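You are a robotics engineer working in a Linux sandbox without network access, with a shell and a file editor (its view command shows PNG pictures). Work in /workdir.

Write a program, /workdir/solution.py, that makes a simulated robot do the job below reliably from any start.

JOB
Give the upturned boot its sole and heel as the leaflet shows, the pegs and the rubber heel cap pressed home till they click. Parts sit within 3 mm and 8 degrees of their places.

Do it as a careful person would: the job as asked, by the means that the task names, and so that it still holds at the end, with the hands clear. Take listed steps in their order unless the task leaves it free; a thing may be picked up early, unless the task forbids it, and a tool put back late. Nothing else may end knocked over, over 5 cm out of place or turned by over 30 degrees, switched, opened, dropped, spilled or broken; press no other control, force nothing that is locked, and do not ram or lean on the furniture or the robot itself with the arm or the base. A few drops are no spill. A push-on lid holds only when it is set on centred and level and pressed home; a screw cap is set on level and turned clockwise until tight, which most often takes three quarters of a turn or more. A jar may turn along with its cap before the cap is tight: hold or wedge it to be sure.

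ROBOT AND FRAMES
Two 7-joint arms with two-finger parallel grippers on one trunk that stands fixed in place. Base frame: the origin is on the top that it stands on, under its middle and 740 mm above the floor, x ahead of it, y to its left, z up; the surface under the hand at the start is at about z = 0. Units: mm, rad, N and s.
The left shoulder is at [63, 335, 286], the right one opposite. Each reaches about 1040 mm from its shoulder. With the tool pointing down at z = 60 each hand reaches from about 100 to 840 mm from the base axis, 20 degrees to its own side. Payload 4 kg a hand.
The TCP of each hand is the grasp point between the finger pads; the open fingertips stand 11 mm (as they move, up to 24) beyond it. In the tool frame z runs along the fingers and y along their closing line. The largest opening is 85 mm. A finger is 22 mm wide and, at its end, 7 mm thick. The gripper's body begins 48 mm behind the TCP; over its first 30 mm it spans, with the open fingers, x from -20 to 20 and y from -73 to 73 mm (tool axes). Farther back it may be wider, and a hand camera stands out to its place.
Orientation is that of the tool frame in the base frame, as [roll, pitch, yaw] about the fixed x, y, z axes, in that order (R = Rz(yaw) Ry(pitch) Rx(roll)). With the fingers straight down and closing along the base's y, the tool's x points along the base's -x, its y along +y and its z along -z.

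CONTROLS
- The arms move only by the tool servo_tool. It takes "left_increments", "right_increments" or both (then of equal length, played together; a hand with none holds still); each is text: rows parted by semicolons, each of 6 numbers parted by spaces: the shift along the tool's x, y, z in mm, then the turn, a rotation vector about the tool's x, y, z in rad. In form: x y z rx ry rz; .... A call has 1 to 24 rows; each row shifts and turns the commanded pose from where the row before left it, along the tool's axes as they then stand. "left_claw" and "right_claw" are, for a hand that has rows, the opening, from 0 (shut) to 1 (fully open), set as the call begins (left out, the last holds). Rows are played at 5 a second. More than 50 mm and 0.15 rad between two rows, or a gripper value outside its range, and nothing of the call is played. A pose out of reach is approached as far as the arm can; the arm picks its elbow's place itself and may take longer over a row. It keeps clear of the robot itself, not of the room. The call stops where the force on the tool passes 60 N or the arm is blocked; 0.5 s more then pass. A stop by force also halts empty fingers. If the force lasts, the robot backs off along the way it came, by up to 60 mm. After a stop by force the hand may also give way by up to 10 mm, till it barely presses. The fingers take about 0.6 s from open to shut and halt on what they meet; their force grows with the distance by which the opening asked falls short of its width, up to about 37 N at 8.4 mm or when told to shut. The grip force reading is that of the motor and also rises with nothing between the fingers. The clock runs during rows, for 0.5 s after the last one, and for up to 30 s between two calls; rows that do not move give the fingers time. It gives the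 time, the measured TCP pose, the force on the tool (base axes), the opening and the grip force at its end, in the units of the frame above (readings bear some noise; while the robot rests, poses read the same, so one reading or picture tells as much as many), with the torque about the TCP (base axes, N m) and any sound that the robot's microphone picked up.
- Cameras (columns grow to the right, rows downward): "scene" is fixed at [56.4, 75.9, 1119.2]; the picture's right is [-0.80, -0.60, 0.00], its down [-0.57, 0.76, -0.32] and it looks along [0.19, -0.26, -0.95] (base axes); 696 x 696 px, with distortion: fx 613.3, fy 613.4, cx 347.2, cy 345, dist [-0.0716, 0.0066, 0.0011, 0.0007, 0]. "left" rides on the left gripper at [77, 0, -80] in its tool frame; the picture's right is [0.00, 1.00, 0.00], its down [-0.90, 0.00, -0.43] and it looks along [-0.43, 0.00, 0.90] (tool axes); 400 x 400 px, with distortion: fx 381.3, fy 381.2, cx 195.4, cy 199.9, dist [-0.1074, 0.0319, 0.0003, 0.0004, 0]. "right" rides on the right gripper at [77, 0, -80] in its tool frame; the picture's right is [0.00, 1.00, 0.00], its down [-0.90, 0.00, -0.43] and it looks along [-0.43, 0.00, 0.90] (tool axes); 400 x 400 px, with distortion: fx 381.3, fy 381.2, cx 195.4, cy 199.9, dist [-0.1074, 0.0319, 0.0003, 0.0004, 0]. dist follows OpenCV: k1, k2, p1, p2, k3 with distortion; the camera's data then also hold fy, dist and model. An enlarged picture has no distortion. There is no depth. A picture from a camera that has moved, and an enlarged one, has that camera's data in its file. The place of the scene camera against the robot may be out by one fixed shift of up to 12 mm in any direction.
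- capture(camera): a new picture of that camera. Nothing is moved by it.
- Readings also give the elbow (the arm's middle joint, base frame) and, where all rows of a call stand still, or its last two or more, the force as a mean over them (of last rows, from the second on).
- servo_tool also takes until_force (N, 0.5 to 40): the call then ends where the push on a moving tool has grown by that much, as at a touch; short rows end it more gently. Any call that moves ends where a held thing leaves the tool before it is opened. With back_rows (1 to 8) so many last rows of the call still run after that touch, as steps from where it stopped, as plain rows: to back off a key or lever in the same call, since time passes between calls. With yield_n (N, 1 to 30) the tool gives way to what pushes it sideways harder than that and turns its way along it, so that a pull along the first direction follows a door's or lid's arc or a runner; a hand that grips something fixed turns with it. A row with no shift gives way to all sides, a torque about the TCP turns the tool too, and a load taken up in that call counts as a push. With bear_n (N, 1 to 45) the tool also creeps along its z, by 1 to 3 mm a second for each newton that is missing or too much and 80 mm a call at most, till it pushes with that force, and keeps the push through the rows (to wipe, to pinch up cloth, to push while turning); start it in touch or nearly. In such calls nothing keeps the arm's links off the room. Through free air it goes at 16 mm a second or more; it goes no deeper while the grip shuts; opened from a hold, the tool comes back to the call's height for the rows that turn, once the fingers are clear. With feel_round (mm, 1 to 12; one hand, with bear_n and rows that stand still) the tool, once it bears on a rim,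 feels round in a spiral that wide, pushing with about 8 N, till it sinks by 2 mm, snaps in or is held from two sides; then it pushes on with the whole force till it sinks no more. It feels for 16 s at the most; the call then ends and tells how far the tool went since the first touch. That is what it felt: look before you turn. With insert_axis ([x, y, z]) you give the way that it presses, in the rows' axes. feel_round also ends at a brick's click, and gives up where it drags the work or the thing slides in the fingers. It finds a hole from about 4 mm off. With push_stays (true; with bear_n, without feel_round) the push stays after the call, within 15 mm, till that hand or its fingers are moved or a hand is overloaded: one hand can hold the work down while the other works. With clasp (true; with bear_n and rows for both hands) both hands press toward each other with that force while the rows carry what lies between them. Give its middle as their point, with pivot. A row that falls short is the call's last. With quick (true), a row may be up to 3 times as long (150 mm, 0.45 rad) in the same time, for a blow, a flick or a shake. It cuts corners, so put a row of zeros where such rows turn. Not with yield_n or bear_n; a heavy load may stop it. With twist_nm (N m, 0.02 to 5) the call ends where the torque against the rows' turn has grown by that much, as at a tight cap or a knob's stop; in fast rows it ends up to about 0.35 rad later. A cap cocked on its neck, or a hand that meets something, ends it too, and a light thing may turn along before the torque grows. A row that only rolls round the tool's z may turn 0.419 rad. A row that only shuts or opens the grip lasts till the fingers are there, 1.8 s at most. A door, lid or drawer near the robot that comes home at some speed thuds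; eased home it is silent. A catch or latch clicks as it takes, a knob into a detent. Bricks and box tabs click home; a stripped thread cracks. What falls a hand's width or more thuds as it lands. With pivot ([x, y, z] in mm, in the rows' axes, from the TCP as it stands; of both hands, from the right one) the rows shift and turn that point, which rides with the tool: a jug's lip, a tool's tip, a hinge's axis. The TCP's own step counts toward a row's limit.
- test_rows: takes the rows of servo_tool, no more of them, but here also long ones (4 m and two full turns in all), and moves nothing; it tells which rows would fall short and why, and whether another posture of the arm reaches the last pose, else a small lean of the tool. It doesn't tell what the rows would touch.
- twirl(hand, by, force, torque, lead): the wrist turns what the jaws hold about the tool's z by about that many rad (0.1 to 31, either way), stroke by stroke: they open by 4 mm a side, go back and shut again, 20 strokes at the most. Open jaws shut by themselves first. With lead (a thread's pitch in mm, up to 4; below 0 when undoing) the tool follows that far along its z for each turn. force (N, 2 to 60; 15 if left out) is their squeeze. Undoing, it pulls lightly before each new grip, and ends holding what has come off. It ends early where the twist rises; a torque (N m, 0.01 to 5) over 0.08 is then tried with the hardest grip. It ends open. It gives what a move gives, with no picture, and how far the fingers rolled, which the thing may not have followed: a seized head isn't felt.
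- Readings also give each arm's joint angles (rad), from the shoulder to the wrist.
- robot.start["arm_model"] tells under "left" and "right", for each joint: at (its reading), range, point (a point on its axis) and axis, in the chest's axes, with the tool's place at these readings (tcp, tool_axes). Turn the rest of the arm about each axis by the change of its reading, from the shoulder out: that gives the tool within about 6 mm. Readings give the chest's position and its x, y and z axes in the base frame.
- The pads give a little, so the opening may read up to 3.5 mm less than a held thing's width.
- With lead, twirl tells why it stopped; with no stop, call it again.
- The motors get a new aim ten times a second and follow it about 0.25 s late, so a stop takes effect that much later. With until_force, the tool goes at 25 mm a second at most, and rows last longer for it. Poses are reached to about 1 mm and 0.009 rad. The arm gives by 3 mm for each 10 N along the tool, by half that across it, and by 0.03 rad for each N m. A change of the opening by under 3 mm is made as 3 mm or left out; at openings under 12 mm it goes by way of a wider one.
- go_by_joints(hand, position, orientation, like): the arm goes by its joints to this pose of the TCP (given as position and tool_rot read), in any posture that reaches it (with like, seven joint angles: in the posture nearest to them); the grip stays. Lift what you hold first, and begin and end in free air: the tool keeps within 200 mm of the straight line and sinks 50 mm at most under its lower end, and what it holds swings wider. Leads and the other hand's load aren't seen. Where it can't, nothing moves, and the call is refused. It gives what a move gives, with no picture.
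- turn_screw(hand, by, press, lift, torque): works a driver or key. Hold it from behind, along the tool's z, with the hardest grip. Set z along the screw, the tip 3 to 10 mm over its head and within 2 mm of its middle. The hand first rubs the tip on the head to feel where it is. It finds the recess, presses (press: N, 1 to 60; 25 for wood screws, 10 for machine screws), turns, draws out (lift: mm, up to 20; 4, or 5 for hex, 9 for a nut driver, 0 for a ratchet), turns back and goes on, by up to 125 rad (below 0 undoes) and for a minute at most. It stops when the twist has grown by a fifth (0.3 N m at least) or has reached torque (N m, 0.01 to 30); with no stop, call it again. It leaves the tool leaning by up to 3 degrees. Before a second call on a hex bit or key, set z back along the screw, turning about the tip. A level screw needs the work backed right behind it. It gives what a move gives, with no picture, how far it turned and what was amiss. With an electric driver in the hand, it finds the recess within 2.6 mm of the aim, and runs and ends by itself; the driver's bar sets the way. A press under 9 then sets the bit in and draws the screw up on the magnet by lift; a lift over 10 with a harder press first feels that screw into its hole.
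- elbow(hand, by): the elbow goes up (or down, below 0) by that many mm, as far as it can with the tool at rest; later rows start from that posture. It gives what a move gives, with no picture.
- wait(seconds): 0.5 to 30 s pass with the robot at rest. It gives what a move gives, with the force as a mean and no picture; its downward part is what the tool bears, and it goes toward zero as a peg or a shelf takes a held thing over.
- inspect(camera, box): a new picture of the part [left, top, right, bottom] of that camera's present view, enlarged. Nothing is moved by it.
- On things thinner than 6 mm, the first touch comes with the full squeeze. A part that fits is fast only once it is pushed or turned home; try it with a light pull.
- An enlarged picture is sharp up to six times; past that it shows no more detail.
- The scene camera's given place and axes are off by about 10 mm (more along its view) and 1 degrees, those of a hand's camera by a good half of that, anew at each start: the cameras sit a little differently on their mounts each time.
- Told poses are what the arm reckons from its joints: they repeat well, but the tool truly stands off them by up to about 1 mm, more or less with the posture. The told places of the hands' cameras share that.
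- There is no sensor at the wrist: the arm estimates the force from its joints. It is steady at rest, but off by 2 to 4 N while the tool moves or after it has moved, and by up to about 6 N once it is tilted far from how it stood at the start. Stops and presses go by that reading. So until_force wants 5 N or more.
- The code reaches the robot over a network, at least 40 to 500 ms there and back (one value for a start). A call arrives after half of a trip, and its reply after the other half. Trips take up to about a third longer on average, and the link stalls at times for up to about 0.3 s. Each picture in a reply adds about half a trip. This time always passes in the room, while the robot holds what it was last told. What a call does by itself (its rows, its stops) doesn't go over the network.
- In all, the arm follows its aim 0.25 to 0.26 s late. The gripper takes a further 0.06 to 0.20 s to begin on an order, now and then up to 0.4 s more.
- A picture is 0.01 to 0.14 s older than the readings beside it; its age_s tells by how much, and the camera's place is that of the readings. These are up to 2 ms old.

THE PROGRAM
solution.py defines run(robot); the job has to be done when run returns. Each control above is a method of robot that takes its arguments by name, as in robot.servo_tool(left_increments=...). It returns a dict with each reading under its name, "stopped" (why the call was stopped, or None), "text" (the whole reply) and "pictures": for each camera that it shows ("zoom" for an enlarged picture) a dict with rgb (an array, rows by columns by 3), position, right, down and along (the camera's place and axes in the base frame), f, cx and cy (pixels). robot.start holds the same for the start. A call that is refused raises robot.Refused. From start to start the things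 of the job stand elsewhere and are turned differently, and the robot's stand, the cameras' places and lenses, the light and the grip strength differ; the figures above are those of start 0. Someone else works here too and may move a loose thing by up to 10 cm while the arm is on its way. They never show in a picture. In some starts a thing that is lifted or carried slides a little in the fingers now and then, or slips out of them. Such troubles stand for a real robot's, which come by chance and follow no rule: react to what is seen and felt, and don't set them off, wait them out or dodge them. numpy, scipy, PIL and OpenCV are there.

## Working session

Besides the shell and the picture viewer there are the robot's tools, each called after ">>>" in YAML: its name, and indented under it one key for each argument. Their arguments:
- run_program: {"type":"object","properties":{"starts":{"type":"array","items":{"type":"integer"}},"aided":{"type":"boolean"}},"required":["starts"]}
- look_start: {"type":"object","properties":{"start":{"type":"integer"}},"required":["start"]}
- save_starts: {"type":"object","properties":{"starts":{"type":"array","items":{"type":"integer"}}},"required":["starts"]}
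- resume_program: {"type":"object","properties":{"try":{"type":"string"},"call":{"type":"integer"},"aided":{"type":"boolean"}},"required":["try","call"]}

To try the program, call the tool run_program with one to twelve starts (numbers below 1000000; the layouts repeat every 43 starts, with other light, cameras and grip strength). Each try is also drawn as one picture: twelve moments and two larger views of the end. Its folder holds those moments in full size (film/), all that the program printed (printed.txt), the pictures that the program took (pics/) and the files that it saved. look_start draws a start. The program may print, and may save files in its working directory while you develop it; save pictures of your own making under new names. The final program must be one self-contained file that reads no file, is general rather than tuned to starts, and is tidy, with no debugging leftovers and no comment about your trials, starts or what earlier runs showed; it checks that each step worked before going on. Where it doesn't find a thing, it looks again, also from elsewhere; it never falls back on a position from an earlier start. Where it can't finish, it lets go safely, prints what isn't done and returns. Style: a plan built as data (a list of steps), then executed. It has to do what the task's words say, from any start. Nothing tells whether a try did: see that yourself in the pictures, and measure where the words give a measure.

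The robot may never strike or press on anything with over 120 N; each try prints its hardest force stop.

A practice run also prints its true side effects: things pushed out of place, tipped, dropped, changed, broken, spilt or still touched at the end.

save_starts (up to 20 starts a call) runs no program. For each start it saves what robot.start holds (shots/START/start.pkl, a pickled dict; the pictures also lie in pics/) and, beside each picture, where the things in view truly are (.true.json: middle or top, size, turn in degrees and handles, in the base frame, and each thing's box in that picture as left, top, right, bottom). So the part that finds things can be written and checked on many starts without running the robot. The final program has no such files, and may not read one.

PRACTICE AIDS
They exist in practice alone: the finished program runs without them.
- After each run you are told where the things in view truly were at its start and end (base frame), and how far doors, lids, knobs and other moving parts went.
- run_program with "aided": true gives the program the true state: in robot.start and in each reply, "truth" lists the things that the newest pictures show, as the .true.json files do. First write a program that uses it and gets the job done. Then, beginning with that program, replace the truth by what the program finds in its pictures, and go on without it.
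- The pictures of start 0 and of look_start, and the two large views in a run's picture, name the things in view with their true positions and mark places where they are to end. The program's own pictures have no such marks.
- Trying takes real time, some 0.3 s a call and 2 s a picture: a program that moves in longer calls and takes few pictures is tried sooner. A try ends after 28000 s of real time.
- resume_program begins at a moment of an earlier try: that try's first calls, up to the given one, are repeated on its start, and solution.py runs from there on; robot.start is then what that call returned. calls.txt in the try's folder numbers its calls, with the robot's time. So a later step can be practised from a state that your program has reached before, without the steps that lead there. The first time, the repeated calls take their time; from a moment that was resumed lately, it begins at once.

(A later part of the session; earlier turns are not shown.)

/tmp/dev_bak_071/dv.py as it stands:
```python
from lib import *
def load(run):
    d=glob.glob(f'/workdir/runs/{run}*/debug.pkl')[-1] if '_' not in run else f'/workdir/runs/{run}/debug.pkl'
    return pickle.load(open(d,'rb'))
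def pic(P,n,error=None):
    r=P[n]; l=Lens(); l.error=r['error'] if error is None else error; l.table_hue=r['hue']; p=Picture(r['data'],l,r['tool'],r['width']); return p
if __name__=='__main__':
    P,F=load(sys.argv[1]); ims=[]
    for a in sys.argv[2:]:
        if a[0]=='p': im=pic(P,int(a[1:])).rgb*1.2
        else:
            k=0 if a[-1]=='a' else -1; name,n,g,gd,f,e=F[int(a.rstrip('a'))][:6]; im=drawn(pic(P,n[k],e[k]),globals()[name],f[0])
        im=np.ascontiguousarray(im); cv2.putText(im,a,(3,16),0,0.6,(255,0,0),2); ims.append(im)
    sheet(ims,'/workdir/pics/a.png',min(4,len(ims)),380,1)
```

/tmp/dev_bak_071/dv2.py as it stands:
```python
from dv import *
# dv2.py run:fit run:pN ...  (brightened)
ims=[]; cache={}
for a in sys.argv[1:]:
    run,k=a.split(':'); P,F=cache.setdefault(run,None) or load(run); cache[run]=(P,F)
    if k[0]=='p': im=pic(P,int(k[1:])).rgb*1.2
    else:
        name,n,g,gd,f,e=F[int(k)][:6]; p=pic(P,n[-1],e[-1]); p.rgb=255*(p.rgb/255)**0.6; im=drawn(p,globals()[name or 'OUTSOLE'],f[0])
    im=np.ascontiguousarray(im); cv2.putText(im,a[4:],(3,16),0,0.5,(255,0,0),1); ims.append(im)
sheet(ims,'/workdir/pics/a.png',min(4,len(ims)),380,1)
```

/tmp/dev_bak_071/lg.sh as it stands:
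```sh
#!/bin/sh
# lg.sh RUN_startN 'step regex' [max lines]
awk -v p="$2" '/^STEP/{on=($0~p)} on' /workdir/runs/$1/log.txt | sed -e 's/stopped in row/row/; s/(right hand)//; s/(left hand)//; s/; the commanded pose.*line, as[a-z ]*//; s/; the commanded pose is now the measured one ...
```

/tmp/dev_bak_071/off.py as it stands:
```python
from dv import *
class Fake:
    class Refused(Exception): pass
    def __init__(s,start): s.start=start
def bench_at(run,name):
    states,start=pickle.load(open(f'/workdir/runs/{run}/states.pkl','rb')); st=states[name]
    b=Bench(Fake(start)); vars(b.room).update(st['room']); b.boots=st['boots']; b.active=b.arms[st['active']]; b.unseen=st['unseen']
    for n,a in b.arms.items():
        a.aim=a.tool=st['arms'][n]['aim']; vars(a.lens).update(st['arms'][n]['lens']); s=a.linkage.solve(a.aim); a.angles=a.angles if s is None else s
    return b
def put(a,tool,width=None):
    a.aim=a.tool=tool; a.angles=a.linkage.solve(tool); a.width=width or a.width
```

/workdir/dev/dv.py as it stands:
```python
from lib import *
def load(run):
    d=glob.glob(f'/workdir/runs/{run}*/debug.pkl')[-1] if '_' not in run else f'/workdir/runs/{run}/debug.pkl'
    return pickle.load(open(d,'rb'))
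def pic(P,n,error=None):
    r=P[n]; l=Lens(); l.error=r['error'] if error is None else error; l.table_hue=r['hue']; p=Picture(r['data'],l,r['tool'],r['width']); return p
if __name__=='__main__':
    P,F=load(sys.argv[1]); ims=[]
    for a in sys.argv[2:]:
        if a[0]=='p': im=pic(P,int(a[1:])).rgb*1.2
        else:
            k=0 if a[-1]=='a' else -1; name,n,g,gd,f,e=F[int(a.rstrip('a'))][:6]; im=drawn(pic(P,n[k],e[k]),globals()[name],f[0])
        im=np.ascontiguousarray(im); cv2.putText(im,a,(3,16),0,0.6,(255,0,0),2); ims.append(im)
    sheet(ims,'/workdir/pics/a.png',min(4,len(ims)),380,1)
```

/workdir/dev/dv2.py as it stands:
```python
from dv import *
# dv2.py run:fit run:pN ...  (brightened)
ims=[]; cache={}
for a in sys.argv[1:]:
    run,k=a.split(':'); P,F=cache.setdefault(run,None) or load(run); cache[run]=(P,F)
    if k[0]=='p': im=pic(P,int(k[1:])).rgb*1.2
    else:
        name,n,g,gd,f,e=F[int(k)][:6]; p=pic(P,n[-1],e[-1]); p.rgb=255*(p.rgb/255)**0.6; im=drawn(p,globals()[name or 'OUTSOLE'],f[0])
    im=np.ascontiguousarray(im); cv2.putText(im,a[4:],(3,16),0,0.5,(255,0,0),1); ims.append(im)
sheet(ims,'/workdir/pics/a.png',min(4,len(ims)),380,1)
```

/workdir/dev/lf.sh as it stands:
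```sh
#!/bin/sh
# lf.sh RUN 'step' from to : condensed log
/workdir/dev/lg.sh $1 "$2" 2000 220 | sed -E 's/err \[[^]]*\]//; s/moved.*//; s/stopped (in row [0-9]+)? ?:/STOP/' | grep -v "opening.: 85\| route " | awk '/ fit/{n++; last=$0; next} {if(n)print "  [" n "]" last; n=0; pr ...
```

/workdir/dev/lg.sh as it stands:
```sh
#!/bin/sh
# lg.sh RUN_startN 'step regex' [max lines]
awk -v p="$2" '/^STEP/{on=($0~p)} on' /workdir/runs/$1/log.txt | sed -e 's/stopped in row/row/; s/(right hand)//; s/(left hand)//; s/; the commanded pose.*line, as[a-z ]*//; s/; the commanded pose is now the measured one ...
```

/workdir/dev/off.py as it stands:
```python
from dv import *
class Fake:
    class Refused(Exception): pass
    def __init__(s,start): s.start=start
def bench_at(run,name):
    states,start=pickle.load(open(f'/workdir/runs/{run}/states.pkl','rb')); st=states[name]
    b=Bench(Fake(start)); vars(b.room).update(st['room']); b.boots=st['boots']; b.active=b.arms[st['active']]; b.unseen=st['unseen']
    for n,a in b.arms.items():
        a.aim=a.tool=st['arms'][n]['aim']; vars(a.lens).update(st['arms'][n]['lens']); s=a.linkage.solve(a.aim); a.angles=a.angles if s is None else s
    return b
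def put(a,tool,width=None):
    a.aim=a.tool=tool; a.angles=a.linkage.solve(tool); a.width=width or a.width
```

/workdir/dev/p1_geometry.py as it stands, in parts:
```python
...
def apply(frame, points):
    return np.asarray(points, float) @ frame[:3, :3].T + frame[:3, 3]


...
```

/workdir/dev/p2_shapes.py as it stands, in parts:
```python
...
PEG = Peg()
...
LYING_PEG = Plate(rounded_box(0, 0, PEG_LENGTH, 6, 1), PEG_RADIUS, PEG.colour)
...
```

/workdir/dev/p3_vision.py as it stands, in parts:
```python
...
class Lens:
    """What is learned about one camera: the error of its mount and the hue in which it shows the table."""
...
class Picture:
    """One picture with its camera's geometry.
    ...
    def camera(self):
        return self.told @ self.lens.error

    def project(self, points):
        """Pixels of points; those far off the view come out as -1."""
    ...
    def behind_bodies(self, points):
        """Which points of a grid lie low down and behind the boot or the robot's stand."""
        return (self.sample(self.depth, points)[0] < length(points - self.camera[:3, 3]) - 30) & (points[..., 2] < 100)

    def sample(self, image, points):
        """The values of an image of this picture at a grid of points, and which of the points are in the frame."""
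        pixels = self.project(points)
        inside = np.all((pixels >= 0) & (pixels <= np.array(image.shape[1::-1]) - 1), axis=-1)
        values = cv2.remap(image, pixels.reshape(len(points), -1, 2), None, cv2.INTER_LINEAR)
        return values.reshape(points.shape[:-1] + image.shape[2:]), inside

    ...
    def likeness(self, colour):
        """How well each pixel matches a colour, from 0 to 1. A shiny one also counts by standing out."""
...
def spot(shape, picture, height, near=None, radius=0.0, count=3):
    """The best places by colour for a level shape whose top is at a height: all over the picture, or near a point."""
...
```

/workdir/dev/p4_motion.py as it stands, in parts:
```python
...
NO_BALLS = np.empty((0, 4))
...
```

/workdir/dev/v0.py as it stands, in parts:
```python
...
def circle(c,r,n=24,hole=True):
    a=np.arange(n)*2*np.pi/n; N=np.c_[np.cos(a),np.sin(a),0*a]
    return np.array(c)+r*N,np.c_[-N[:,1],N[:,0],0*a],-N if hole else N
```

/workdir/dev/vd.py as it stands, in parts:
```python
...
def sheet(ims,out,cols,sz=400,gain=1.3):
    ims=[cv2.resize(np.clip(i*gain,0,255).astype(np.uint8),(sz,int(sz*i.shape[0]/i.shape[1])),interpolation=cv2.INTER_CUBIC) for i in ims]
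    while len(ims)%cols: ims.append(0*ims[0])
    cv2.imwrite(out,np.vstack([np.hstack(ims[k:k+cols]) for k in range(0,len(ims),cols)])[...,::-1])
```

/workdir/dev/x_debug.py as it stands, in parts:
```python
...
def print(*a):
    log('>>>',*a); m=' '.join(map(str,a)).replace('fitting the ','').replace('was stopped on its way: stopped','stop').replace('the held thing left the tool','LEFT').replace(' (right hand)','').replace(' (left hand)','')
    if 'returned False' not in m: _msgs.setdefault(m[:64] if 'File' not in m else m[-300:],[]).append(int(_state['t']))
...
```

View /workdir/pics/a.png

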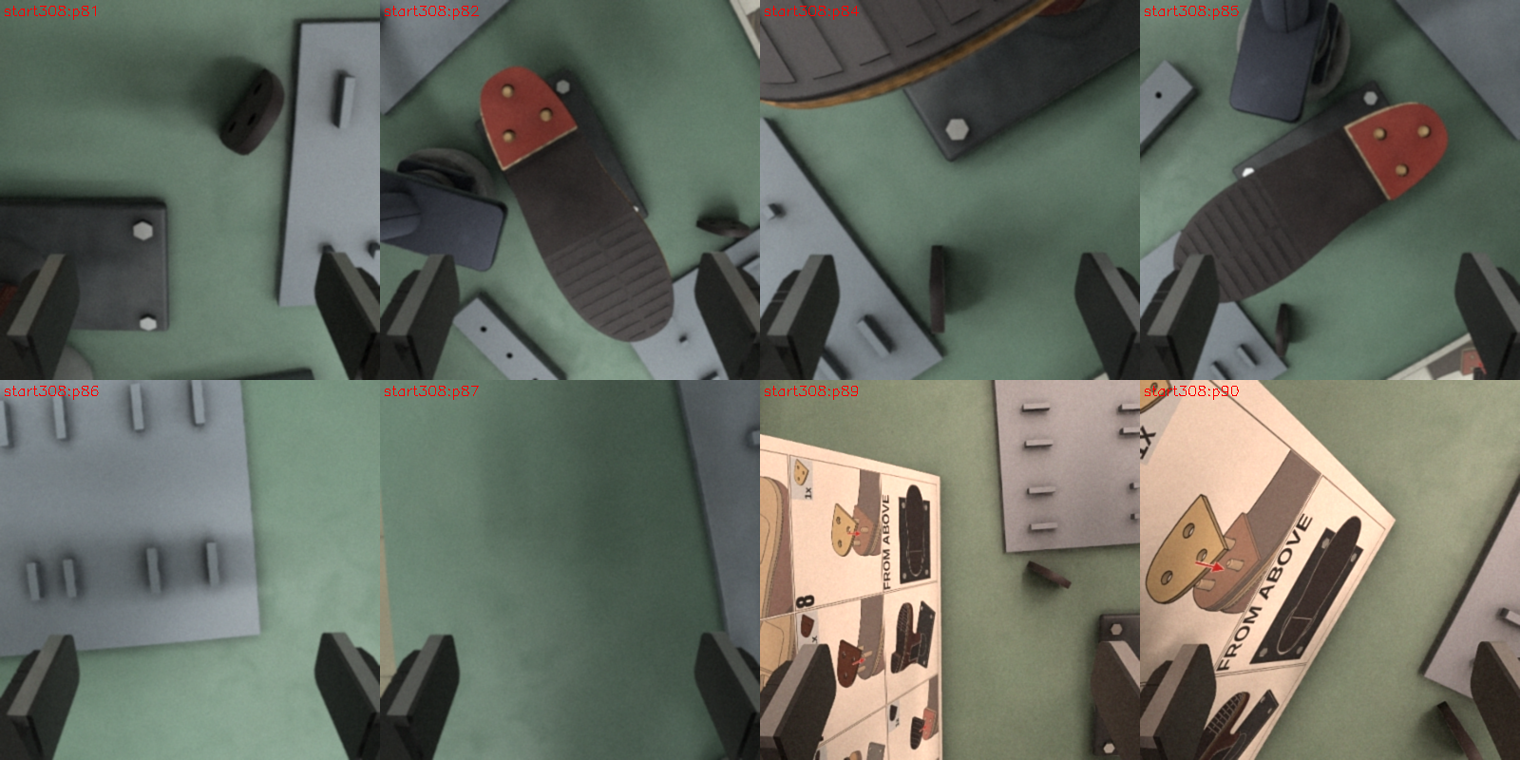

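```bash
cd /workdir; dev/lf.sh 122_start248 'peg 2' 1 260 | sed 's/head pan.*//' | grep -v " reach t" | cut -c1-110 | head -150
```

```text
STEP peg 2 call 94
 [2] fit54 PEG_BLOCK p[31] (169.57 -126.68 -0.48 | -0.71 -0.30 135.98) sup 0.98 
 grip right (0.00 0.06 40.14 | 180.00 10.00 -90.00) pitch -10 cost 0.0 side 1 cpu 2.2
 r line t307 #100 [188.3 -89.2 182.5] w15.1/0 F[ 1. -2. 2.] o15.0 
 [1] fit55 PEG p[32] (198.28 -154.56 3.31 | -0.56 -0.07 135.98) sup 1.00 
 r line t311 #103 [ 200.8 -152.1 67.1] w15.1/0 F[-2. 1. 2.] u15 
 r line t314 #104 [ 198. -154.9 43.4] w15.1/0 F[ 0. -0. 2.] u8 
 r line t316 #105 [ 198. -154.9 43.4] w6.0/30 F[ 0. -0. 2.] o0.0 
 r line t318 #106 [ 198. -154.9 88.4] w6.0/30 F[-0. 0. 1.] 
 [1] fit56 PEG p[33] (198.67 -155.16 49.23 | -0.27 0.32 135.66) sup 1.00 
>>> peg 2: the right arm was stopped on its way: STOP the held thing left the tool
>>> peg 2: press
 [14] fit70 PEG p[34, 35] (89.50 94.60 133.99 | 2.54 0.94 -44.81) sup 0.18 
 [2] fit72 PEG p[37] (186.96 -68.75 -1.09 | 178.47 89.76 -92.73) sup 1.00 
 [1] fit73 PEG p[37, 38] (189.56 -68.34 1.22 | 179.18 89.88 -92.09) sup 0.94 
 grip right (-21.16 -3.06 17.25 | -90.00 0.00 -58.00) pitch -32 cost 0.0 side 1 cpu 2.7
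 r line t361 #125 [200.3 -74. 96.7] w43.9/0 F[0. 1. 2.] o43.5 
 [1] fit74 PEG p[37, 38, 39] (189.12 -68.29 1.94 | -169.03 89.97 -80.32) sup 0.93 
 r line t375 #129 [205.3 -51.4 47.3] w43.9/0 F[1. 0. 3.] u15 
 r line t379 #130 [192.6 -51.1 21.7] w43.9/0 F[1. 1. 9.] u8 
 r line t381 #131 [192.6 -51.1 21.7] w34.3/29 F[ 1. 1. 12.] o14.5 
 r line t382 #132 [192.6 -51.1 31.7] w34.3/28 F[-0. 1. -0.] 
 r line t385 #133 [222.6 -51.1 44.7] w34.3/29 F[-1. -2. -0.] u15 
 r line t386 #134 [222.6 -51.1 66.7] w34.3/29 F[-1. 1. 1.] 
 [1] fit75 PEG p[40] (217.92 -68.99 43.85 | -166.24 89.83 -77.54) sup 1.00 
>>> peg 2: set_down
>>> refused
 REFUSED the right arm refused a move: it found no way there; nothing 
>>> refused
 REFUSED the right arm refused a move: it found no way there; nothing 
 r line t403 #140 [250. 60. 85.7] w34.3/29 F[ 0. 0. -1.] 
>>> peg 2: the right arm took another posture than was planned
 [1] fit76 PEG p[41] (254.53 42.16 62.99 | -89.04 89.73 29.48) sup 1.00 
>>> peg 2: set_down
>>> refused
 REFUSED the right arm refused a move: it found no way there; nothing 
 r line t425 #148 [310. 90. 25.7] w34.3/29 F[-1. 1. 1.] u7 
 r line t427 #149 [310. 90. 25.7] w43.7/0 F[-1. 1. 1.] o43.5 
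 r line t429 #150 [345.8 89.2 86.4] w43.7/0 F[-1. 0. 2.] 
>>> peg 2: attempt returned False
>>> peg 2: press
 [14] fit90 PEG p[42, 43] (89.07 93.70 134.47 | -3.91 -1.23 -44.78) sup 0.18 
 [2] fit92 PEG p[45] (302.81 72.65 -3.78 | -179.64 89.56 -90.99) sup 0.96 
 [1] fit93 PEG p[45, 46] (304.65 71.60 0.51 | -179.41 89.43 -90.76) sup 0.97 
 grip left (-18.89 -9.50 17.25 | -90.00 0.00 -90.00) pitch 0 cost 0.0 side 1 cpu 1.1
 l line t485 #172 [322. 63. 84.6] w43.7/0 F[-1. 1. 1.] o43.5 
 [1] fit94 PEG p[45, 46, 47] (304.12 71.82 0.95 | -179.93 89.50 -91.25) sup 0.96 
 l line t497 #176 [314. 89.2 47.5] w43.7/0 F[-0. 1. 0.] u15 
 l line t501 #177 [314. 89. 19.5] w43.7/0 F[0. 0. 1.] u8 row 14 : FORCE
 l line t502 #178 [314. 89. 18.9] w43.9/1 F[-1. 1. 7.] 
 l line t505 #179 [314. 89. 18.9] w34.3/32 F[-1. 4. 11.] o14.5 
 l line t507 #180 [314. 89. 63.9] w34.3/31 F[-0. 1. -1.] 
 [1] fit95 PEG p[48] (304.36 70.52 41.63 | 162.52 89.11 -108.36) sup 1.00 
>>> peg 2: set_down
 l line t515 #183 [310. 90. 24.5] w34.3/32 F[-2. 0. -0.] u7 
 l line t517 #184 [310. 90. 24.5] w43.2/0 F[-2. 0. -0.] o43.5 
 l line t519 #185 [310. 90. 92.] w43.7/0 F[-1. 0. -0.] 
>>> peg 2: attempt returned False
>>> peg 2: press
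 [14] fit109 PEG p[49, 50] (89.06 93.89 134.54 | 4.09 1.15 -44.86) sup 0.27 
 [2] fit111 PEG p[52] (300.37 72.07 -4.70 | 1.99 89.68 90.69) sup 0.94 
 [15] fit126 PEG p[52, 53] (301.56 72.35 1.58 | -168.58 89.31 -79.86) sup 0.90 
 grip left (-21.64 -0.00 29.19 | 180.00 80.00 180.00) pitch 10 cost 0.0 side 1 cpu 3.2
 l line t559 #200 [300.6 89.5 89.9] w14.8/0 F[-1. 0. -2.] o15.0 
 [1] fit127 PEG p[52, 53, 54] (301.85 72.88 0.42 | 179.42 89.08 -91.95) sup 0.23 
>>> peg 2: it does not lie where it was seen
 l line t565 #203 [302.4 110.1 105.4] w14.8/0 F[ 0. 1. -1.] u15 
>>> peg 2: press
 [14] fit141 PEG p[55, 56] (88.99 93.31 134.76 | 3.79 0.63 -44.88) sup 0.31 
 [3] fit144 PEG p[57] (252.63 56.20 -11.42 | -0.11 0.14 36.00) sup 0.30 
 [2] fit146 PEG_BLOCK p[59] (169.78 -129.55 -0.53 | -0.05 0.53 135.99) sup 0.98 
 [2] fit148 PEG p[61] (243.68 31.70 -1.18 | 0.68 89.47 89.10) sup 0.99 
 [15] fit163 PEG p[61, 62] (250.24 32.43 11.98 | -174.87 74.88 -78.90) sup 0.34 
 grip left (-21.24 0.27 17.25 | -90.00 0.00 -70.00) pitch -20 cost 0.0 side 1 cpu 0.8
 l line t626 #229 [245.1 49. 89.7] w43.7/0 F[-1. 1. -1.] o43.5 
 [1] fit164 PEG p[61, 62, 63] (244.92 32.31 1.60 | 175.53 89.85 -95.70) sup 0.80 
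 l line t639 #234 [253.2 49.5 48.3] w43.7/0 F[-1. 1. -1.] u15 
 l line t643 #235 [245. 49.6 21.8] w43.7/0 F[-0. 2. 0.] u8 row 14 : FORCE
 l line t644 #236 [245.9 49.6 21. ] w43.9/1 F[-1. 3. 7.] 
 l line t646 #237 [245.9 49.6 21. ] w34.3/29 F[1. 1. 9.] o14.5 
 l line t648 #238 [245.9 49.6 66. ] w34.3/29 F[-2. 1. -0.] 
 [1] fit165 PEG p[64] (243.57 32.67 41.83 | 143.02 89.53 -128.15) sup 1.00 
>>> peg 2: set_down
 l line t656 #241 [250. 60. 26.] w34.3/29 F[-1. 0. 1.] u7 
 l line t658 #242 [250. 60. 26.] w43.7/0 F[-1. 0. 0.] o43.5 
 l line t660 #243 [273.1 59.5 89.4] w43.7/0 F[-1. 2. -0.] 
>>> peg 2: attempt returned False
>>> peg 2: press
 [14] fit179 PEG p[65, 66] (88.49 93.80 134.03 | -0.93 6.00 -44.95) sup 0.37 
 [2] fit181 PEG p[68] (247.28 41.92 0.16 | -0.61 89.44 87.48) sup 0.96 
 [15] fit196 PEG p[68, 69] (253.16 42.75 12.67 | -175.05 73.54 -78.87) sup 0.24 
 grip left (-20.44 0.27 17.25 | -90.00 0.00 -80.00) pitch -10 cost 0.0 side 1 cpu 0.5
 l line t696 #259 [248. 59.3 89.6] w43.2/0 F[-0. 1. -1.] o43.5 
 [1] fit197 PEG p[68, 69, 70] (247.94 42.64 1.96 | -178.67 89.65 -90.20) sup 0.79 
 l line t709 #264 [252.3 60.1 48.7] w43.2/0 F[-1. 1. -1.] u15 
 l line t713 #265 [248.1 60. 21. ] w43.7/0 F[-0. 0. 5.] u8 
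 l line t715 #266 [248.1 60. 21. ] w34.3/32 F[-0. 3. 8.] o14.5 
 l line t717 #267 [248.1 60. 66. ] w34.3/32 F[-1. 1. -0.] 
 [1] fit198 PEG p[71] (246.47 43.07 43.31 | 168.22 89.43 -103.40) sup 1.00 
>>> peg 2: set_down
 l line t726 #270 [250. 60. 25.] w34.3/32 F[-1. 1. 0.] u7 
 l line t728 #271 [250. 60. 25.] w43.2/0 F[-1. 1. 0.] o43.5 
 l line t729 #272 [261.7 59.7 91.5] w43.7/0 F[-1. 1. -1.] 
>>> peg 2: attempt returned False
>>> peg 2: press
 [14] fit212 PEG p[72, 73] (89.43 93.41 133.97 | 3.36 -2.81 -44.98) sup 0.39 
 [2] fit214 PEG p[75] (248.97 42.31 0.28 | -0.20 89.45 87.79) sup 0.96 
 [15] fit229 PEG p[75, 76] (254.59 42.85 12.09 | -173.14 80.32 -80.46) sup 0.31 
 grip right (-18.89 -9.50 17.25 | -90.00 0.00 -90.00) pitch 0 cost 0.0 side 1 cpu 1.1
 r line t770 #289 [ 427.1 -428.4 660. ] w43.7/0 F[-1. -1. -1.] o43.5 
 [1] fit230 PEG p[75, 76, 77] (248.66 43.52 0.98 | 179.79 89.35 -91.59) sup 0.87 
 r line t779 #293 [258.6 61. 47.6] w43.7/0 F[-1. 0. 4.] u15 
 r line t783 #294 [258.6 60.7 19.6] w43.7/0 F[-2. -2. 7.] u8 
 r line t785 #295 [258.6 60.7 19.6] w34.3/31 F[-1. 0. 6.] o14.5 
 r line t787 #296 [258.6 60.7 64.6] w34.3/32 F[-1. -1. 0.] 
 [2] fit232 PEG p[78] (247.58 41.38 49.75 | -179.49 86.17 -93.86) sup 1.00 
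>>> peg 2: set_down
 r line t795 #299 [250. 60. 24.3] w34.3/32 F[-0. 0. 2.] u7 
 r line t796 #300 [250. 60. 24.3] w43.9/0 F[-0. 0. 1.] o43.5 
 r line t798 #301 [250. 60. 91.8] w43.9/0 F[-0. 0. 0.] 
>>> peg 2: attempt returned False
>>> peg 2: press
 [14] fit246 PEG p[79, 80] (89.41 94.39 134.48 | 2.64 1.24 -44.80) sup 0.14 
 [2] fit248 PEG p[82] (237.99 38.66 -4.52 | -179.64 89.30 -91.68) sup 1.00 
 [1] fit249 PEG p[82, 83] (239.54 42.04 1.93 | -1.80 89.81 85.97) sup 0.96 
 grip right (-21.64 0.00 29.19 | 180.00 -80.00 -0.00) pitch -10 cost 0.0 side 1 cpu 1.7
 r line t835 #317 [243.5 83.1 96.3] w15.1/0 F[-1. 1. 2.] o15.0 
 [1] fit250 PEG p[82, 83, 84] (239.54 41.88 2.01 | -178.41 89.73 -90.51) sup 0.96 
 r line t847 #320 [240.8 75.4 49.8] w15.1/0 F[1. 0. 2.] u15 
 r line t851 #321 [240.6 71.2 22.2] w15.1/0 F[ 0. -2. 9.] u8 
 r line t853 #322 [240.6 71.2 22.2] w6.0/30 F[-0. 0. 8.] o0.0 
 r line t855 #323 [240.6 71.2 67.2] w6.0/30 F[-2. -1. 0.] 
 [1] fit251 PEG p[85] (240.34 40.16 44.44 | 174.96 89.01 -96.94) sup 1.00 
 [1] fit252 PEG p[86] (89.57 93.14 162.14 | 0.27 -0.11 -179.78) sup 1.00 
 r line t882 #334 [111.9 94.3 176.6] w6.0/30 F[0. 0. 2.] u10 
 r line t884 #335 [111.9 94.3 166.6] w6.0/30 F[ 1. -0. 9.] u8 
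 depth 3.6
 r line t886 #336 [111.9 94.3 156.6] w6.0/30 F[ 3. -0. 15.] {'quick': 1.0} heard: snap
 r line t888 #337 [111.9 94.3 162.4] w6.0/30 F[2. 1. 3.] 
 r line t890 #338 [111.9 94.3 162.4] w14.8/0 F[2. 2. 2.] o15.0 
 r line t891 #339 [111.9 94.3 207.4] w14.8/0 F[1. 1. 0.] 
```

```bash
cd /workdir; dev/lf.sh 122_start248 'peg 3' 1 400 | sed 's/head pan.*//' | cut -c1-110 | awk 'NR<40 || !/ reach t/' | head -110
```

```text
STEP peg 3 call 339
 r reach t902 #344 [ 185.9 -132.3 187.1] w14.8/0 F[ 1. -0. 2.] 
 [2] fit254 PEG_BLOCK p[88] (169.87 -128.75 -0.48 | 0.36 -0.85 136.20) sup 0.98 
 r reach t915 #348 [ 233.9 -376.6 310. ] w85.3/0 F[-1. 1. 2.] 
 l reach t922 #349 [254.1 87.3 113.8] w85.3/0 F[-1. 2. -1.] 
 l reach t926 #351 [313.6 114.2 113.7] w85.3/0 F[-1. 2. -2.] 
 l reach t930 #353 [223.7 -61.6 114. ] w85.3/0 F[-1. 2. -0.] 
 l reach t934 #355 [ 206.9 -112.8 113.7] w85.3/0 F[-2. 2. -1.] 
 l reach t939 #358 [134. 96.2 261.8] w85.3/0 F[-1. -1. -1.] 
 r reach t942 #360 [ 342.8 -612.8 400. ] w85.3/0 F[1. 3. 2.] 
 l reach t946 #361 [ 123.2 -122.2 226.6] w85.3/0 F[-1. 0. 0.] 
 l reach t954 #363 [194.6 199.5 224.9] w85.3/0 F[-2. -0. -1.] 
 l reach t965 #365 [172.4 143.7 113.7] w85.3/0 F[-0. 1. -1.] 
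 l reach t979 #371 [-168.7 118.8 269.8] w85.3/0 F[-1. 1. -1.] 
>>> refused
 REFUSED the left arm refused a move: it found no way there; nothing 
 l reach t985 #374 [-117.4 -214.4 261.1] w85.3/0 F[ 0. 1. -2.] 
 l reach t985 #375 [437.6 100.3 282. ] w85.3/0 F[ 0. 1. -2.] 
 l reach t985 #375 [439.4 106.4 282. ] w85.3/0 F[ 0. 1. -2.] 
 l reach t985 #375 [439.1 94. 282. ] w85.3/0 F[ 0. 1. -2.] 
 l reach t985 #375 [443.6 89.4 282. ] w85.3/0 F[ 0. 1. -2.] 
 l reach t985 #375 [449.7 87.6 282. ] w85.3/0 F[ 0. 1. -2.] 
 l reach t985 #375 [456. 89.1 282. ] w85.3/0 F[ 0. 1. -2.] 
 r reach t1014 #376 [444.2 96.8 293.6] w85.3/0 F[-0. -2. 3.] 
 r reach t1018 #378 [189.6 94.1 126.6] w85.3/0 F[ 0. -0. 0.] 
 r reach t1022 #380 [ 335.1 -105.3 125. ] w85.3/0 F[-1. -0. 2.] 
 [6] fit260 PEG p[102] (364.25 -91.96 -0.46 | 2.51 -1.22 11.97) sup 0.44 
 l reach t1027 #383 [-240.5 329.4 269.9] w85.3/0 F[-1. 0. -2.] 
 r reach t1033 #385 [ 427.1 -428.4 660. ] w85.3/0 F[ 0. -1. 1.] 
 l reach t1051 #389 [ 209.9 -279.7 261.5] w85.3/0 F[-1. 1. -1.] 
 l reach t1071 #395 [-30. 174.1 310. ] w85.3/0 F[-1. 1. -1.] 
 r reach t1076 #396 [ 361. -260.9 293.6] w85.3/0 F[0. 0. 2.] 
 r reach t1090 #402 [-235.4 -285.5 293.4] w85.3/0 F[1. 0. 2.] 
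 r reach t1093 #404 [-127.7 -235.8 230.8] w85.3/0 F[-2. -0. 1.] 
 r reach t1112 #410 [ 554.4 -158.2 294.2] w85.3/0 F[-2. -0. 3.] 
 r reach t1116 #412 [ 345.9 -499.4 294.2] w85.3/0 F[0. 1. 2.] 
 r reach t1125 #416 [-166. -584.2 294. ] w85.3/0 F[0. 0. 2.] 
 r reach t1139 #420 [ 554. -516.5 293.8] w85.3/0 F[-1. -0. 2.] 
 r reach t1142 #422 [ 739.8 -454.8 125.5] w85.3/0 F[-2. -1. 1.] 
 [6] fit266 PEG p[112] (728.85 -426.21 1.58 | -0.22 0.84 36.00) sup 0.56 
 [6] fit272 PEG p[113] (726.77 -424.06 1.07 | -0.48 0.86 24.00) sup 0.40 
 [3] fit275 PEG p[114] (878.35 -576.27 1.86 | 0.12 -0.41 36.00) sup 0.57 
>>> peg 3: it was not found
 [2] fit277 PEG_BLOCK p[118] (170.62 -129.01 -0.46 | 0.10 -0.81 136.11) sup 0.98 
 [6] fit283 PEG p[120] (723.29 -420.85 -0.32 | 0.45 0.01 -0.00) sup 0.44 
 [6] fit289 PEG p[121] (728.14 -425.11 5.43 | -0.04 -0.09 12.00) sup 0.47 
 [5] fit294 PEG p[133] (364.72 -87.90 2.29 | -0.39 -0.46 12.00) sup 0.60 
 [1] fit295 PEG p[145] (633.63 -505.57 3.79 | -0.51 1.23 35.99) sup 0.90 
>>> peg 3: it was not found
 [2] fit297 PEG_BLOCK p[147] (169.71 -127.49 -0.52 | 0.15 -0.03 136.21) sup 0.98 
 [6] fit303 PEG p[148] (727.10 -424.06 -0.43 | -0.67 1.15 23.99) sup 0.73 
 [6] fit309 PEG p[150] (726.00 -423.19 4.61 | -0.28 0.62 24.00) sup 0.63 
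>>> refused
 REFUSED the left arm refused a move: it found no way there; nothing 
 [5] fit314 PEG p[164] (361.44 -133.66 3.73 | 0.28 0.14 36.00) sup 0.41 
>>> peg 3: it was not found
 [2] fit316 PEG_BLOCK p[175] (170.48 -128.92 -0.47 | 0.29 -1.01 136.12) sup 0.99 
 [6] fit322 PEG p[176] (724.02 -422.28 -0.98 | -0.20 0.03 0.00) sup 0.29 
 [6] fit328 PEG p[178] (725.94 -422.90 7.02 | 0.02 -0.14 0.00) sup 0.47 
 [5] fit333 PEG p[182] (366.97 -138.54 0.42 | -0.62 -0.22 36.00) sup 0.46 
>>> peg 3: it was not found
 [2] fit335 PEG_BLOCK p[203] (170.69 -128.81 -0.47 | 0.06 -0.82 136.07) sup 0.99 
 [6] fit341 PEG p[204] (726.59 -423.24 5.66 | -0.02 -0.09 24.00) sup 0.34 
 [6] fit347 PEG p[206] (728.30 -425.75 7.39 | -0.07 -0.09 24.00) sup 0.51 
 [5] fit352 PEG p[210] (368.34 -136.84 4.15 | -1.06 0.17 60.00) sup 0.50 
 [2] fit354 PEG p[216] (169.29 75.31 0.13 | -0.15 0.08 36.00) sup 0.16 
>>> peg 3: it was not found
 [2] fit356 PEG_BLOCK p[231] (170.59 -128.87 -0.50 | 0.01 -0.96 136.07) sup 0.99 
 [6] fit362 PEG p[232] (721.59 -419.08 2.04 | -0.05 -0.03 12.00) sup 0.39 
 [2] fit364 PEG p[234] (71.28 -18.30 -3.42 | 0.09 87.79 103.57) sup 0.86 
>>> peg 3: drag_out
 l line t2776 #888 [104.3 -83.7 79.7] w0.0/26 F[-2. 0. -1.] o0.0 
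 l line t2780 #890 [ 82.1 -27.8 38.6] w0.0/26 F[-2. -1. 1.] u15 
 l line t2783 #891 [ 75.8 -16.9 13.1] w0.0/26 F[-4. 0. 3.] u8 row 10 : FORCE
 l line t2786 #892 [101.9 -62.1 23.8] w0.0/26 F[-2. 0. 1.] u18 
 l line t2788 #893 [120.8 -94.8 64.3] w0.0/25 F[-3. 0. -0.] 
>>> peg 3: no hand could take it where it lay
 l line t2790 #894 [120.8 -94.8 99.3] w0.0/26 F[-3. 0. 0.] u15 
 [2] fit366 PEG p[236] (68.47 -21.13 -7.15 | 1.15 84.21 90.34) sup 0.90 
>>> peg 3: drag_out
 l line t2802 #899 [160.7 -82.4 70.5] w0.0/25 F[-3. 1. 0.] o0.0 
 l line t2808 #902 [ 84.1 -25.7 42.1] w0.0/25 F[-3. 1. 1.] u15 
 l line t2811 #903 [ 78.8 -16.5 16.6] w0.0/25 F[-2. 1. 2.] u8 row 11 : FORCE
 l line t2814 #904 [104.1 -60.3 26. ] w0.0/26 F[-3. 2. -0.] u18 
 l line t2816 #905 [120. -87.9 66.5] w0.0/25 F[-4. 2. -1.] 
>>> peg 3: no hand could take it where it lay
 l line t2818 #906 [120. -87.9 101.5] w0.0/25 F[-3. 2. -0.] u15 
 [2] fit368 PEG p[238] (65.87 -21.07 -9.12 | 1.12 86.22 93.16) sup 0.86 
>>> peg 3: drag_out
 l line t2830 #911 [166.3 -86.4 71.2] w0.0/26 F[-3. 1. 0.] o0.0 
 l line t2836 #914 [ 82.2 -26.7 41.5] w0.0/26 F[-2. 1. 1.] u15 
 l line t2839 #915 [ 76.9 -17.5 16. ] w0.0/26 F[-3. 2. 2.] u8 row 10 : FORCE
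 l line t2842 #916 [102.3 -61.5 25.9] w0.0/26 F[-3. 2. 1.] u18 
 l line t2844 #917 [118.2 -89.1 66.4] w0.0/25 F[-3. 1. -1.] 
>>> peg 3: no hand could take it where it lay
 l line t2846 #918 [118.2 -89.1 101.4] w0.0/26 F[-2. 1. -2.] u15 
 [2] fit370 PEG p[240] (69.98 -25.36 -5.41 | 0.43 87.96 83.60) sup 0.93 
>>> peg 3: drag_out
 l line t2858 #923 [164.3 -87.3 70.9] w0.0/26 F[-3. 2. -1.] o0.0 
 l line t2862 #925 [ 86.4 -29.2 41.1] w0.0/26 F[-3. 0. 0.] u15 
 l line t2865 #926 [ 81.1 -20. 15.6] w0.0/26 F[-1. 0. 3.] u8 row 10 : FORCE
 l line t2868 #927 [ 84. -69.9 25.3] w0.0/26 F[-2. 1. 0.] u18 
 l line t2870 #928 [ 99.9 -97.5 65.8] w0.0/26 F[-3. 1. -0.] 
>>> peg 3: no hand could take it where it lay
 [2] fit372 PEG p[242] (66.37 -23.10 -9.11 | -0.12 89.36 84.26) sup 0.91 
>>> peg 3: drag_out
 l line t2881 #933 [146.2 -95.6 70.3] w0.0/26 F[-2. 1. -1.] o0.0 
 l line t2885 #935 [ 83.7 -29.2 40.7] w0.0/25 F[-2. 0. 0.] u15 
 l line t2888 #936 [ 78.4 -20.1 15.2] w0.0/26 F[-1. 2. 2.] u8 row 10 : FORCE
 l line t2891 #937 [103.9 -64.2 25.4] w0.0/26 F[-3. 1. 0.] u18 
```

```bash
cd /workdir/dev; python3 dv2.py 122_start248:p233 122_start248:364 122_start248:p235 122_start248:366 122_start248:p237 122_start248:368 122_start248:p241 122_start248:372
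```

```text
(no output)
```

View /workdir/pics/a.png

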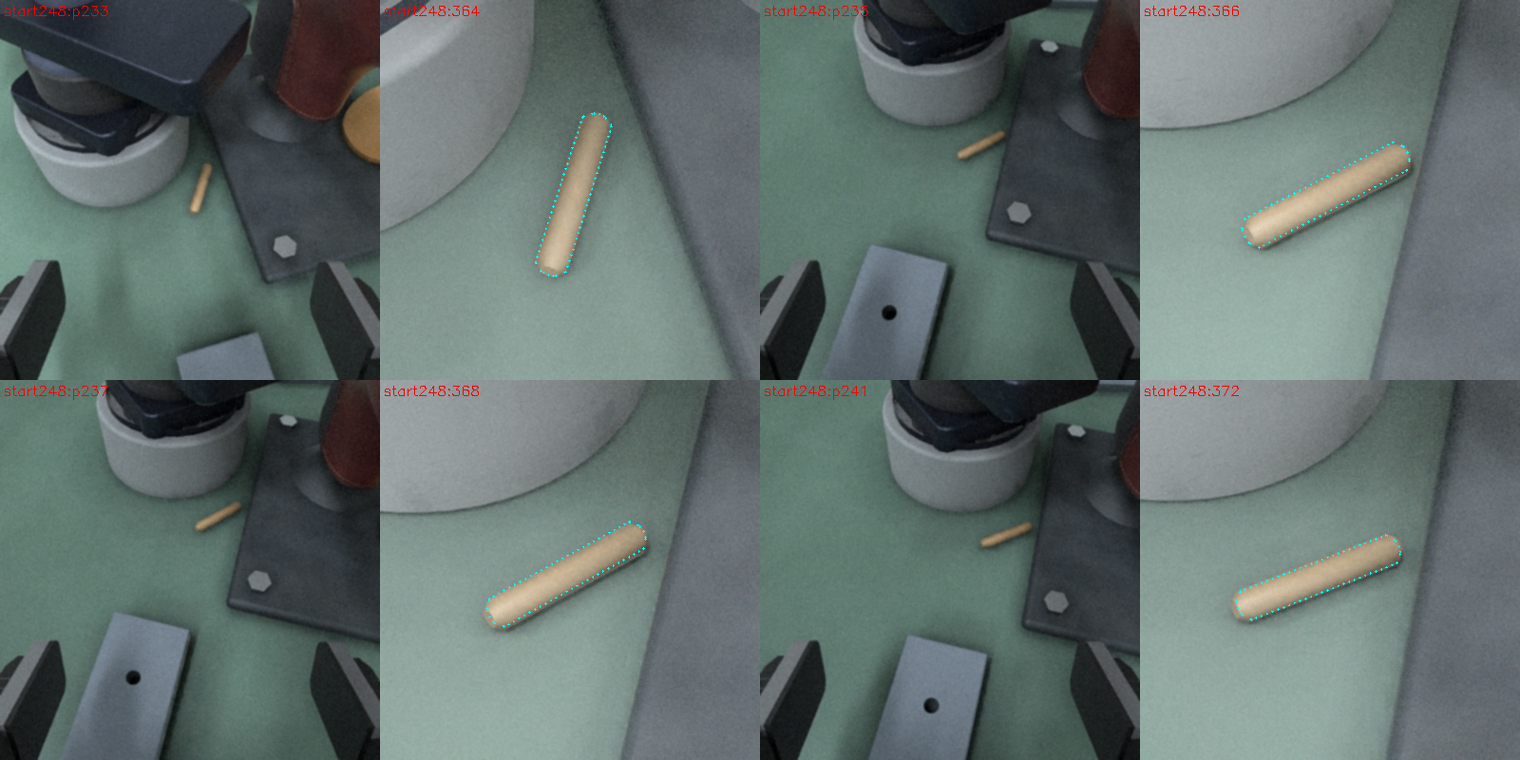

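```bash
cd /workdir/dev; cat > /tmp/t.py <<'E'
from off import *
P,F=load('122_start248'); b=bench_at('122_start248','peg 3')
pt=np.array([63,-11,3.]); ims=[]
for n in range(20,234):
    r=P[n]
    if 'dist' not in r['data']: continue
    l=Lens(); l.error=r['error']; l.table_hue=r['hue']
    p0=Picture(r['data'],l,r['tool'],r['width'])
    px=p0.project(pt)
    if px.min()<3 or px.max()>397: continue
    p=Picture(r['data'],l,r['tool'],r['width'],NO_BALLS,b.room.body_distance)
    hs=spot(LYING_PEG,p,12)
    near=[(round(h.score,2),apply(h.pose,LYING_PEG.middle).round()[:2].tolist()) for h in hs]
    print(n,px.round(),'like %.2f'%p.sample(p.likeness(PEG.colour),pt[None,None])[0][0,0],'behind',p.behind_bodies(pt[None,None])[0,0],'eye',p.camera[:3,3].round(),near)
    if n<120:
        im=np.ascontiguousarray(p.rgb*1.2); cv2.circle(im,tuple(map(int,px)),20,(255,0,0),1); cv2.putText(im,str(n),(3,16),0,0.5,(255,0,0),1); ims.append(im)
sheet(ims[:12],'/workdir/pics/a.png',4,380,1)
E
PYTHONPATH=.:$PYTHONPATH python3 /tmp/t.py
```

```text
22 [229. 203.] like 0.88 behind True eye [188. 101. 343.] [(0.56, [183.0, -101.0]), (0.52, [52.0, -41.0]), (0.43, [99.0, -86.0])]
36 [176. 297.] like 0.02 behind False eye [328. -20. 156.] [(0.68, [86.0, -6.0]), (0.64, [199.0, -49.0]), (0.33, [130.0, 86.0])]
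58 [244. 392.] like 0.02 behind False eye [ 184. -146.  281.] [(0.46, [75.0, -19.0])]
81 [ 42. 373.] like 0.02 behind False eye [287. 137. 198.] [(0.62, [242.0, 63.0]), (0.43, [82.0, -5.0]), (0.27, [245.0, 79.0])]
87 [357.  53.] like 0.02 behind False eye [ 142. -130.  281.] [(0.68, [72.0, -10.0]), (0.29, [68.0, 7.0]), (0.25, [78.0, -26.0])]
93 [ 63. 295.] like 0.00 behind False eye [127.  98. 378.] [(0.3, [248.0, 170.0]), (0.28, [167.0, 69.0]), (0.26, [133.0, 98.0])]
94 [266. 255.] like 0.02 behind False eye [ 144. -135.  340.] [(0.67, [71.0, -9.0]), (0.28, [67.0, 8.0]), (0.24, [77.0, -25.0])]
100 [169. 369.] like 0.02 behind False eye [243. 144. 201.] [(0.41, [80.0, -7.0]), (0.29, [77.0, 9.0]), (0.28, [227.0, 166.0])]
127 [ 72. 287.] like 0.02 behind True eye [ 14. 165. 389.] [(0.3, [178.0, 75.0]), (0.29, [206.0, 195.0]), (0.26, [250.0, 179.0])]
128 [237. 261.] like 0.01 behind True eye [-293.  134.  277.] [(0.5, [164.0, 145.0]), (0.31, [180.0, 157.0]), (0.24, [154.0, 132.0])]
138 [338. 386.] like 0.47 behind False eye [-113. -478.  353.] [(0.39, [60.0, -20.0])]
146 [ 10. 288.] like 0.00 behind False eye [ 194. -120.  282.] []
156 [ 71. 142.] like 0.01 behind True eye [ 19. 110. 389.] [(0.31, [187.0, 84.0]), (0.3, [144.0, 122.0]), (0.27, [247.0, 204.0])]
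157 [204. 259.] like 0.00 behind True eye [-316.  -25.  278.] [(0.48, [527.0, 223.0]), (0.37, [510.0, 218.0]), (0.33, [524.0, 177.0])]
167 [340. 387.] like 0.65 behind False eye [-115. -479.  352.] [(0.43, [60.0, -20.0])]
185 [ 52. 253.] like 0.01 behind True eye [  9. 156. 388.] [(0.31, [179.0, 77.0]), (0.29, [140.0, 114.0]), (0.25, [223.0, 210.0])]
186 [113. 213.] like 0.05 behind False eye [ -97. -277.  275.] [(0.62, [62.0, -14.0]), (0.34, [151.0, 66.0]), (0.33, [328.0, 411.0])]
209 [376. 293.] like 0.00 behind False eye [ 223. -134.  201.] [(0.39, [214.0, 118.0]), (0.26, [203.0, 106.0]), (0.24, [156.0, 74.0])]
212 [168. 369.] like 0.02 behind False eye [244. 144. 200.] [(0.39, [81.0, -8.0]), (0.3, [77.0, 9.0]), (0.29, [227.0, 166.0])]
213 [ 54. 254.] like 0.01 behind True eye [  8. 154. 388.] [(0.31, [179.0, 78.0]), (0.28, [140.0, 114.0]), (0.26, [223.0, 210.0])]
214 [274. 238.] like 0.02 behind True eye [  46. -107.  378.] [(0.32, [70.0, -10.0]), (0.19, [80.0, -23.0])]
233 [197. 201.] like 0.02 behind False eye [ 115. -104.  193.] [(0.69, [71.0, -9.0]), (0.34, [145.0, 70.0]), (0.28, [67.0, 8.0])]
```

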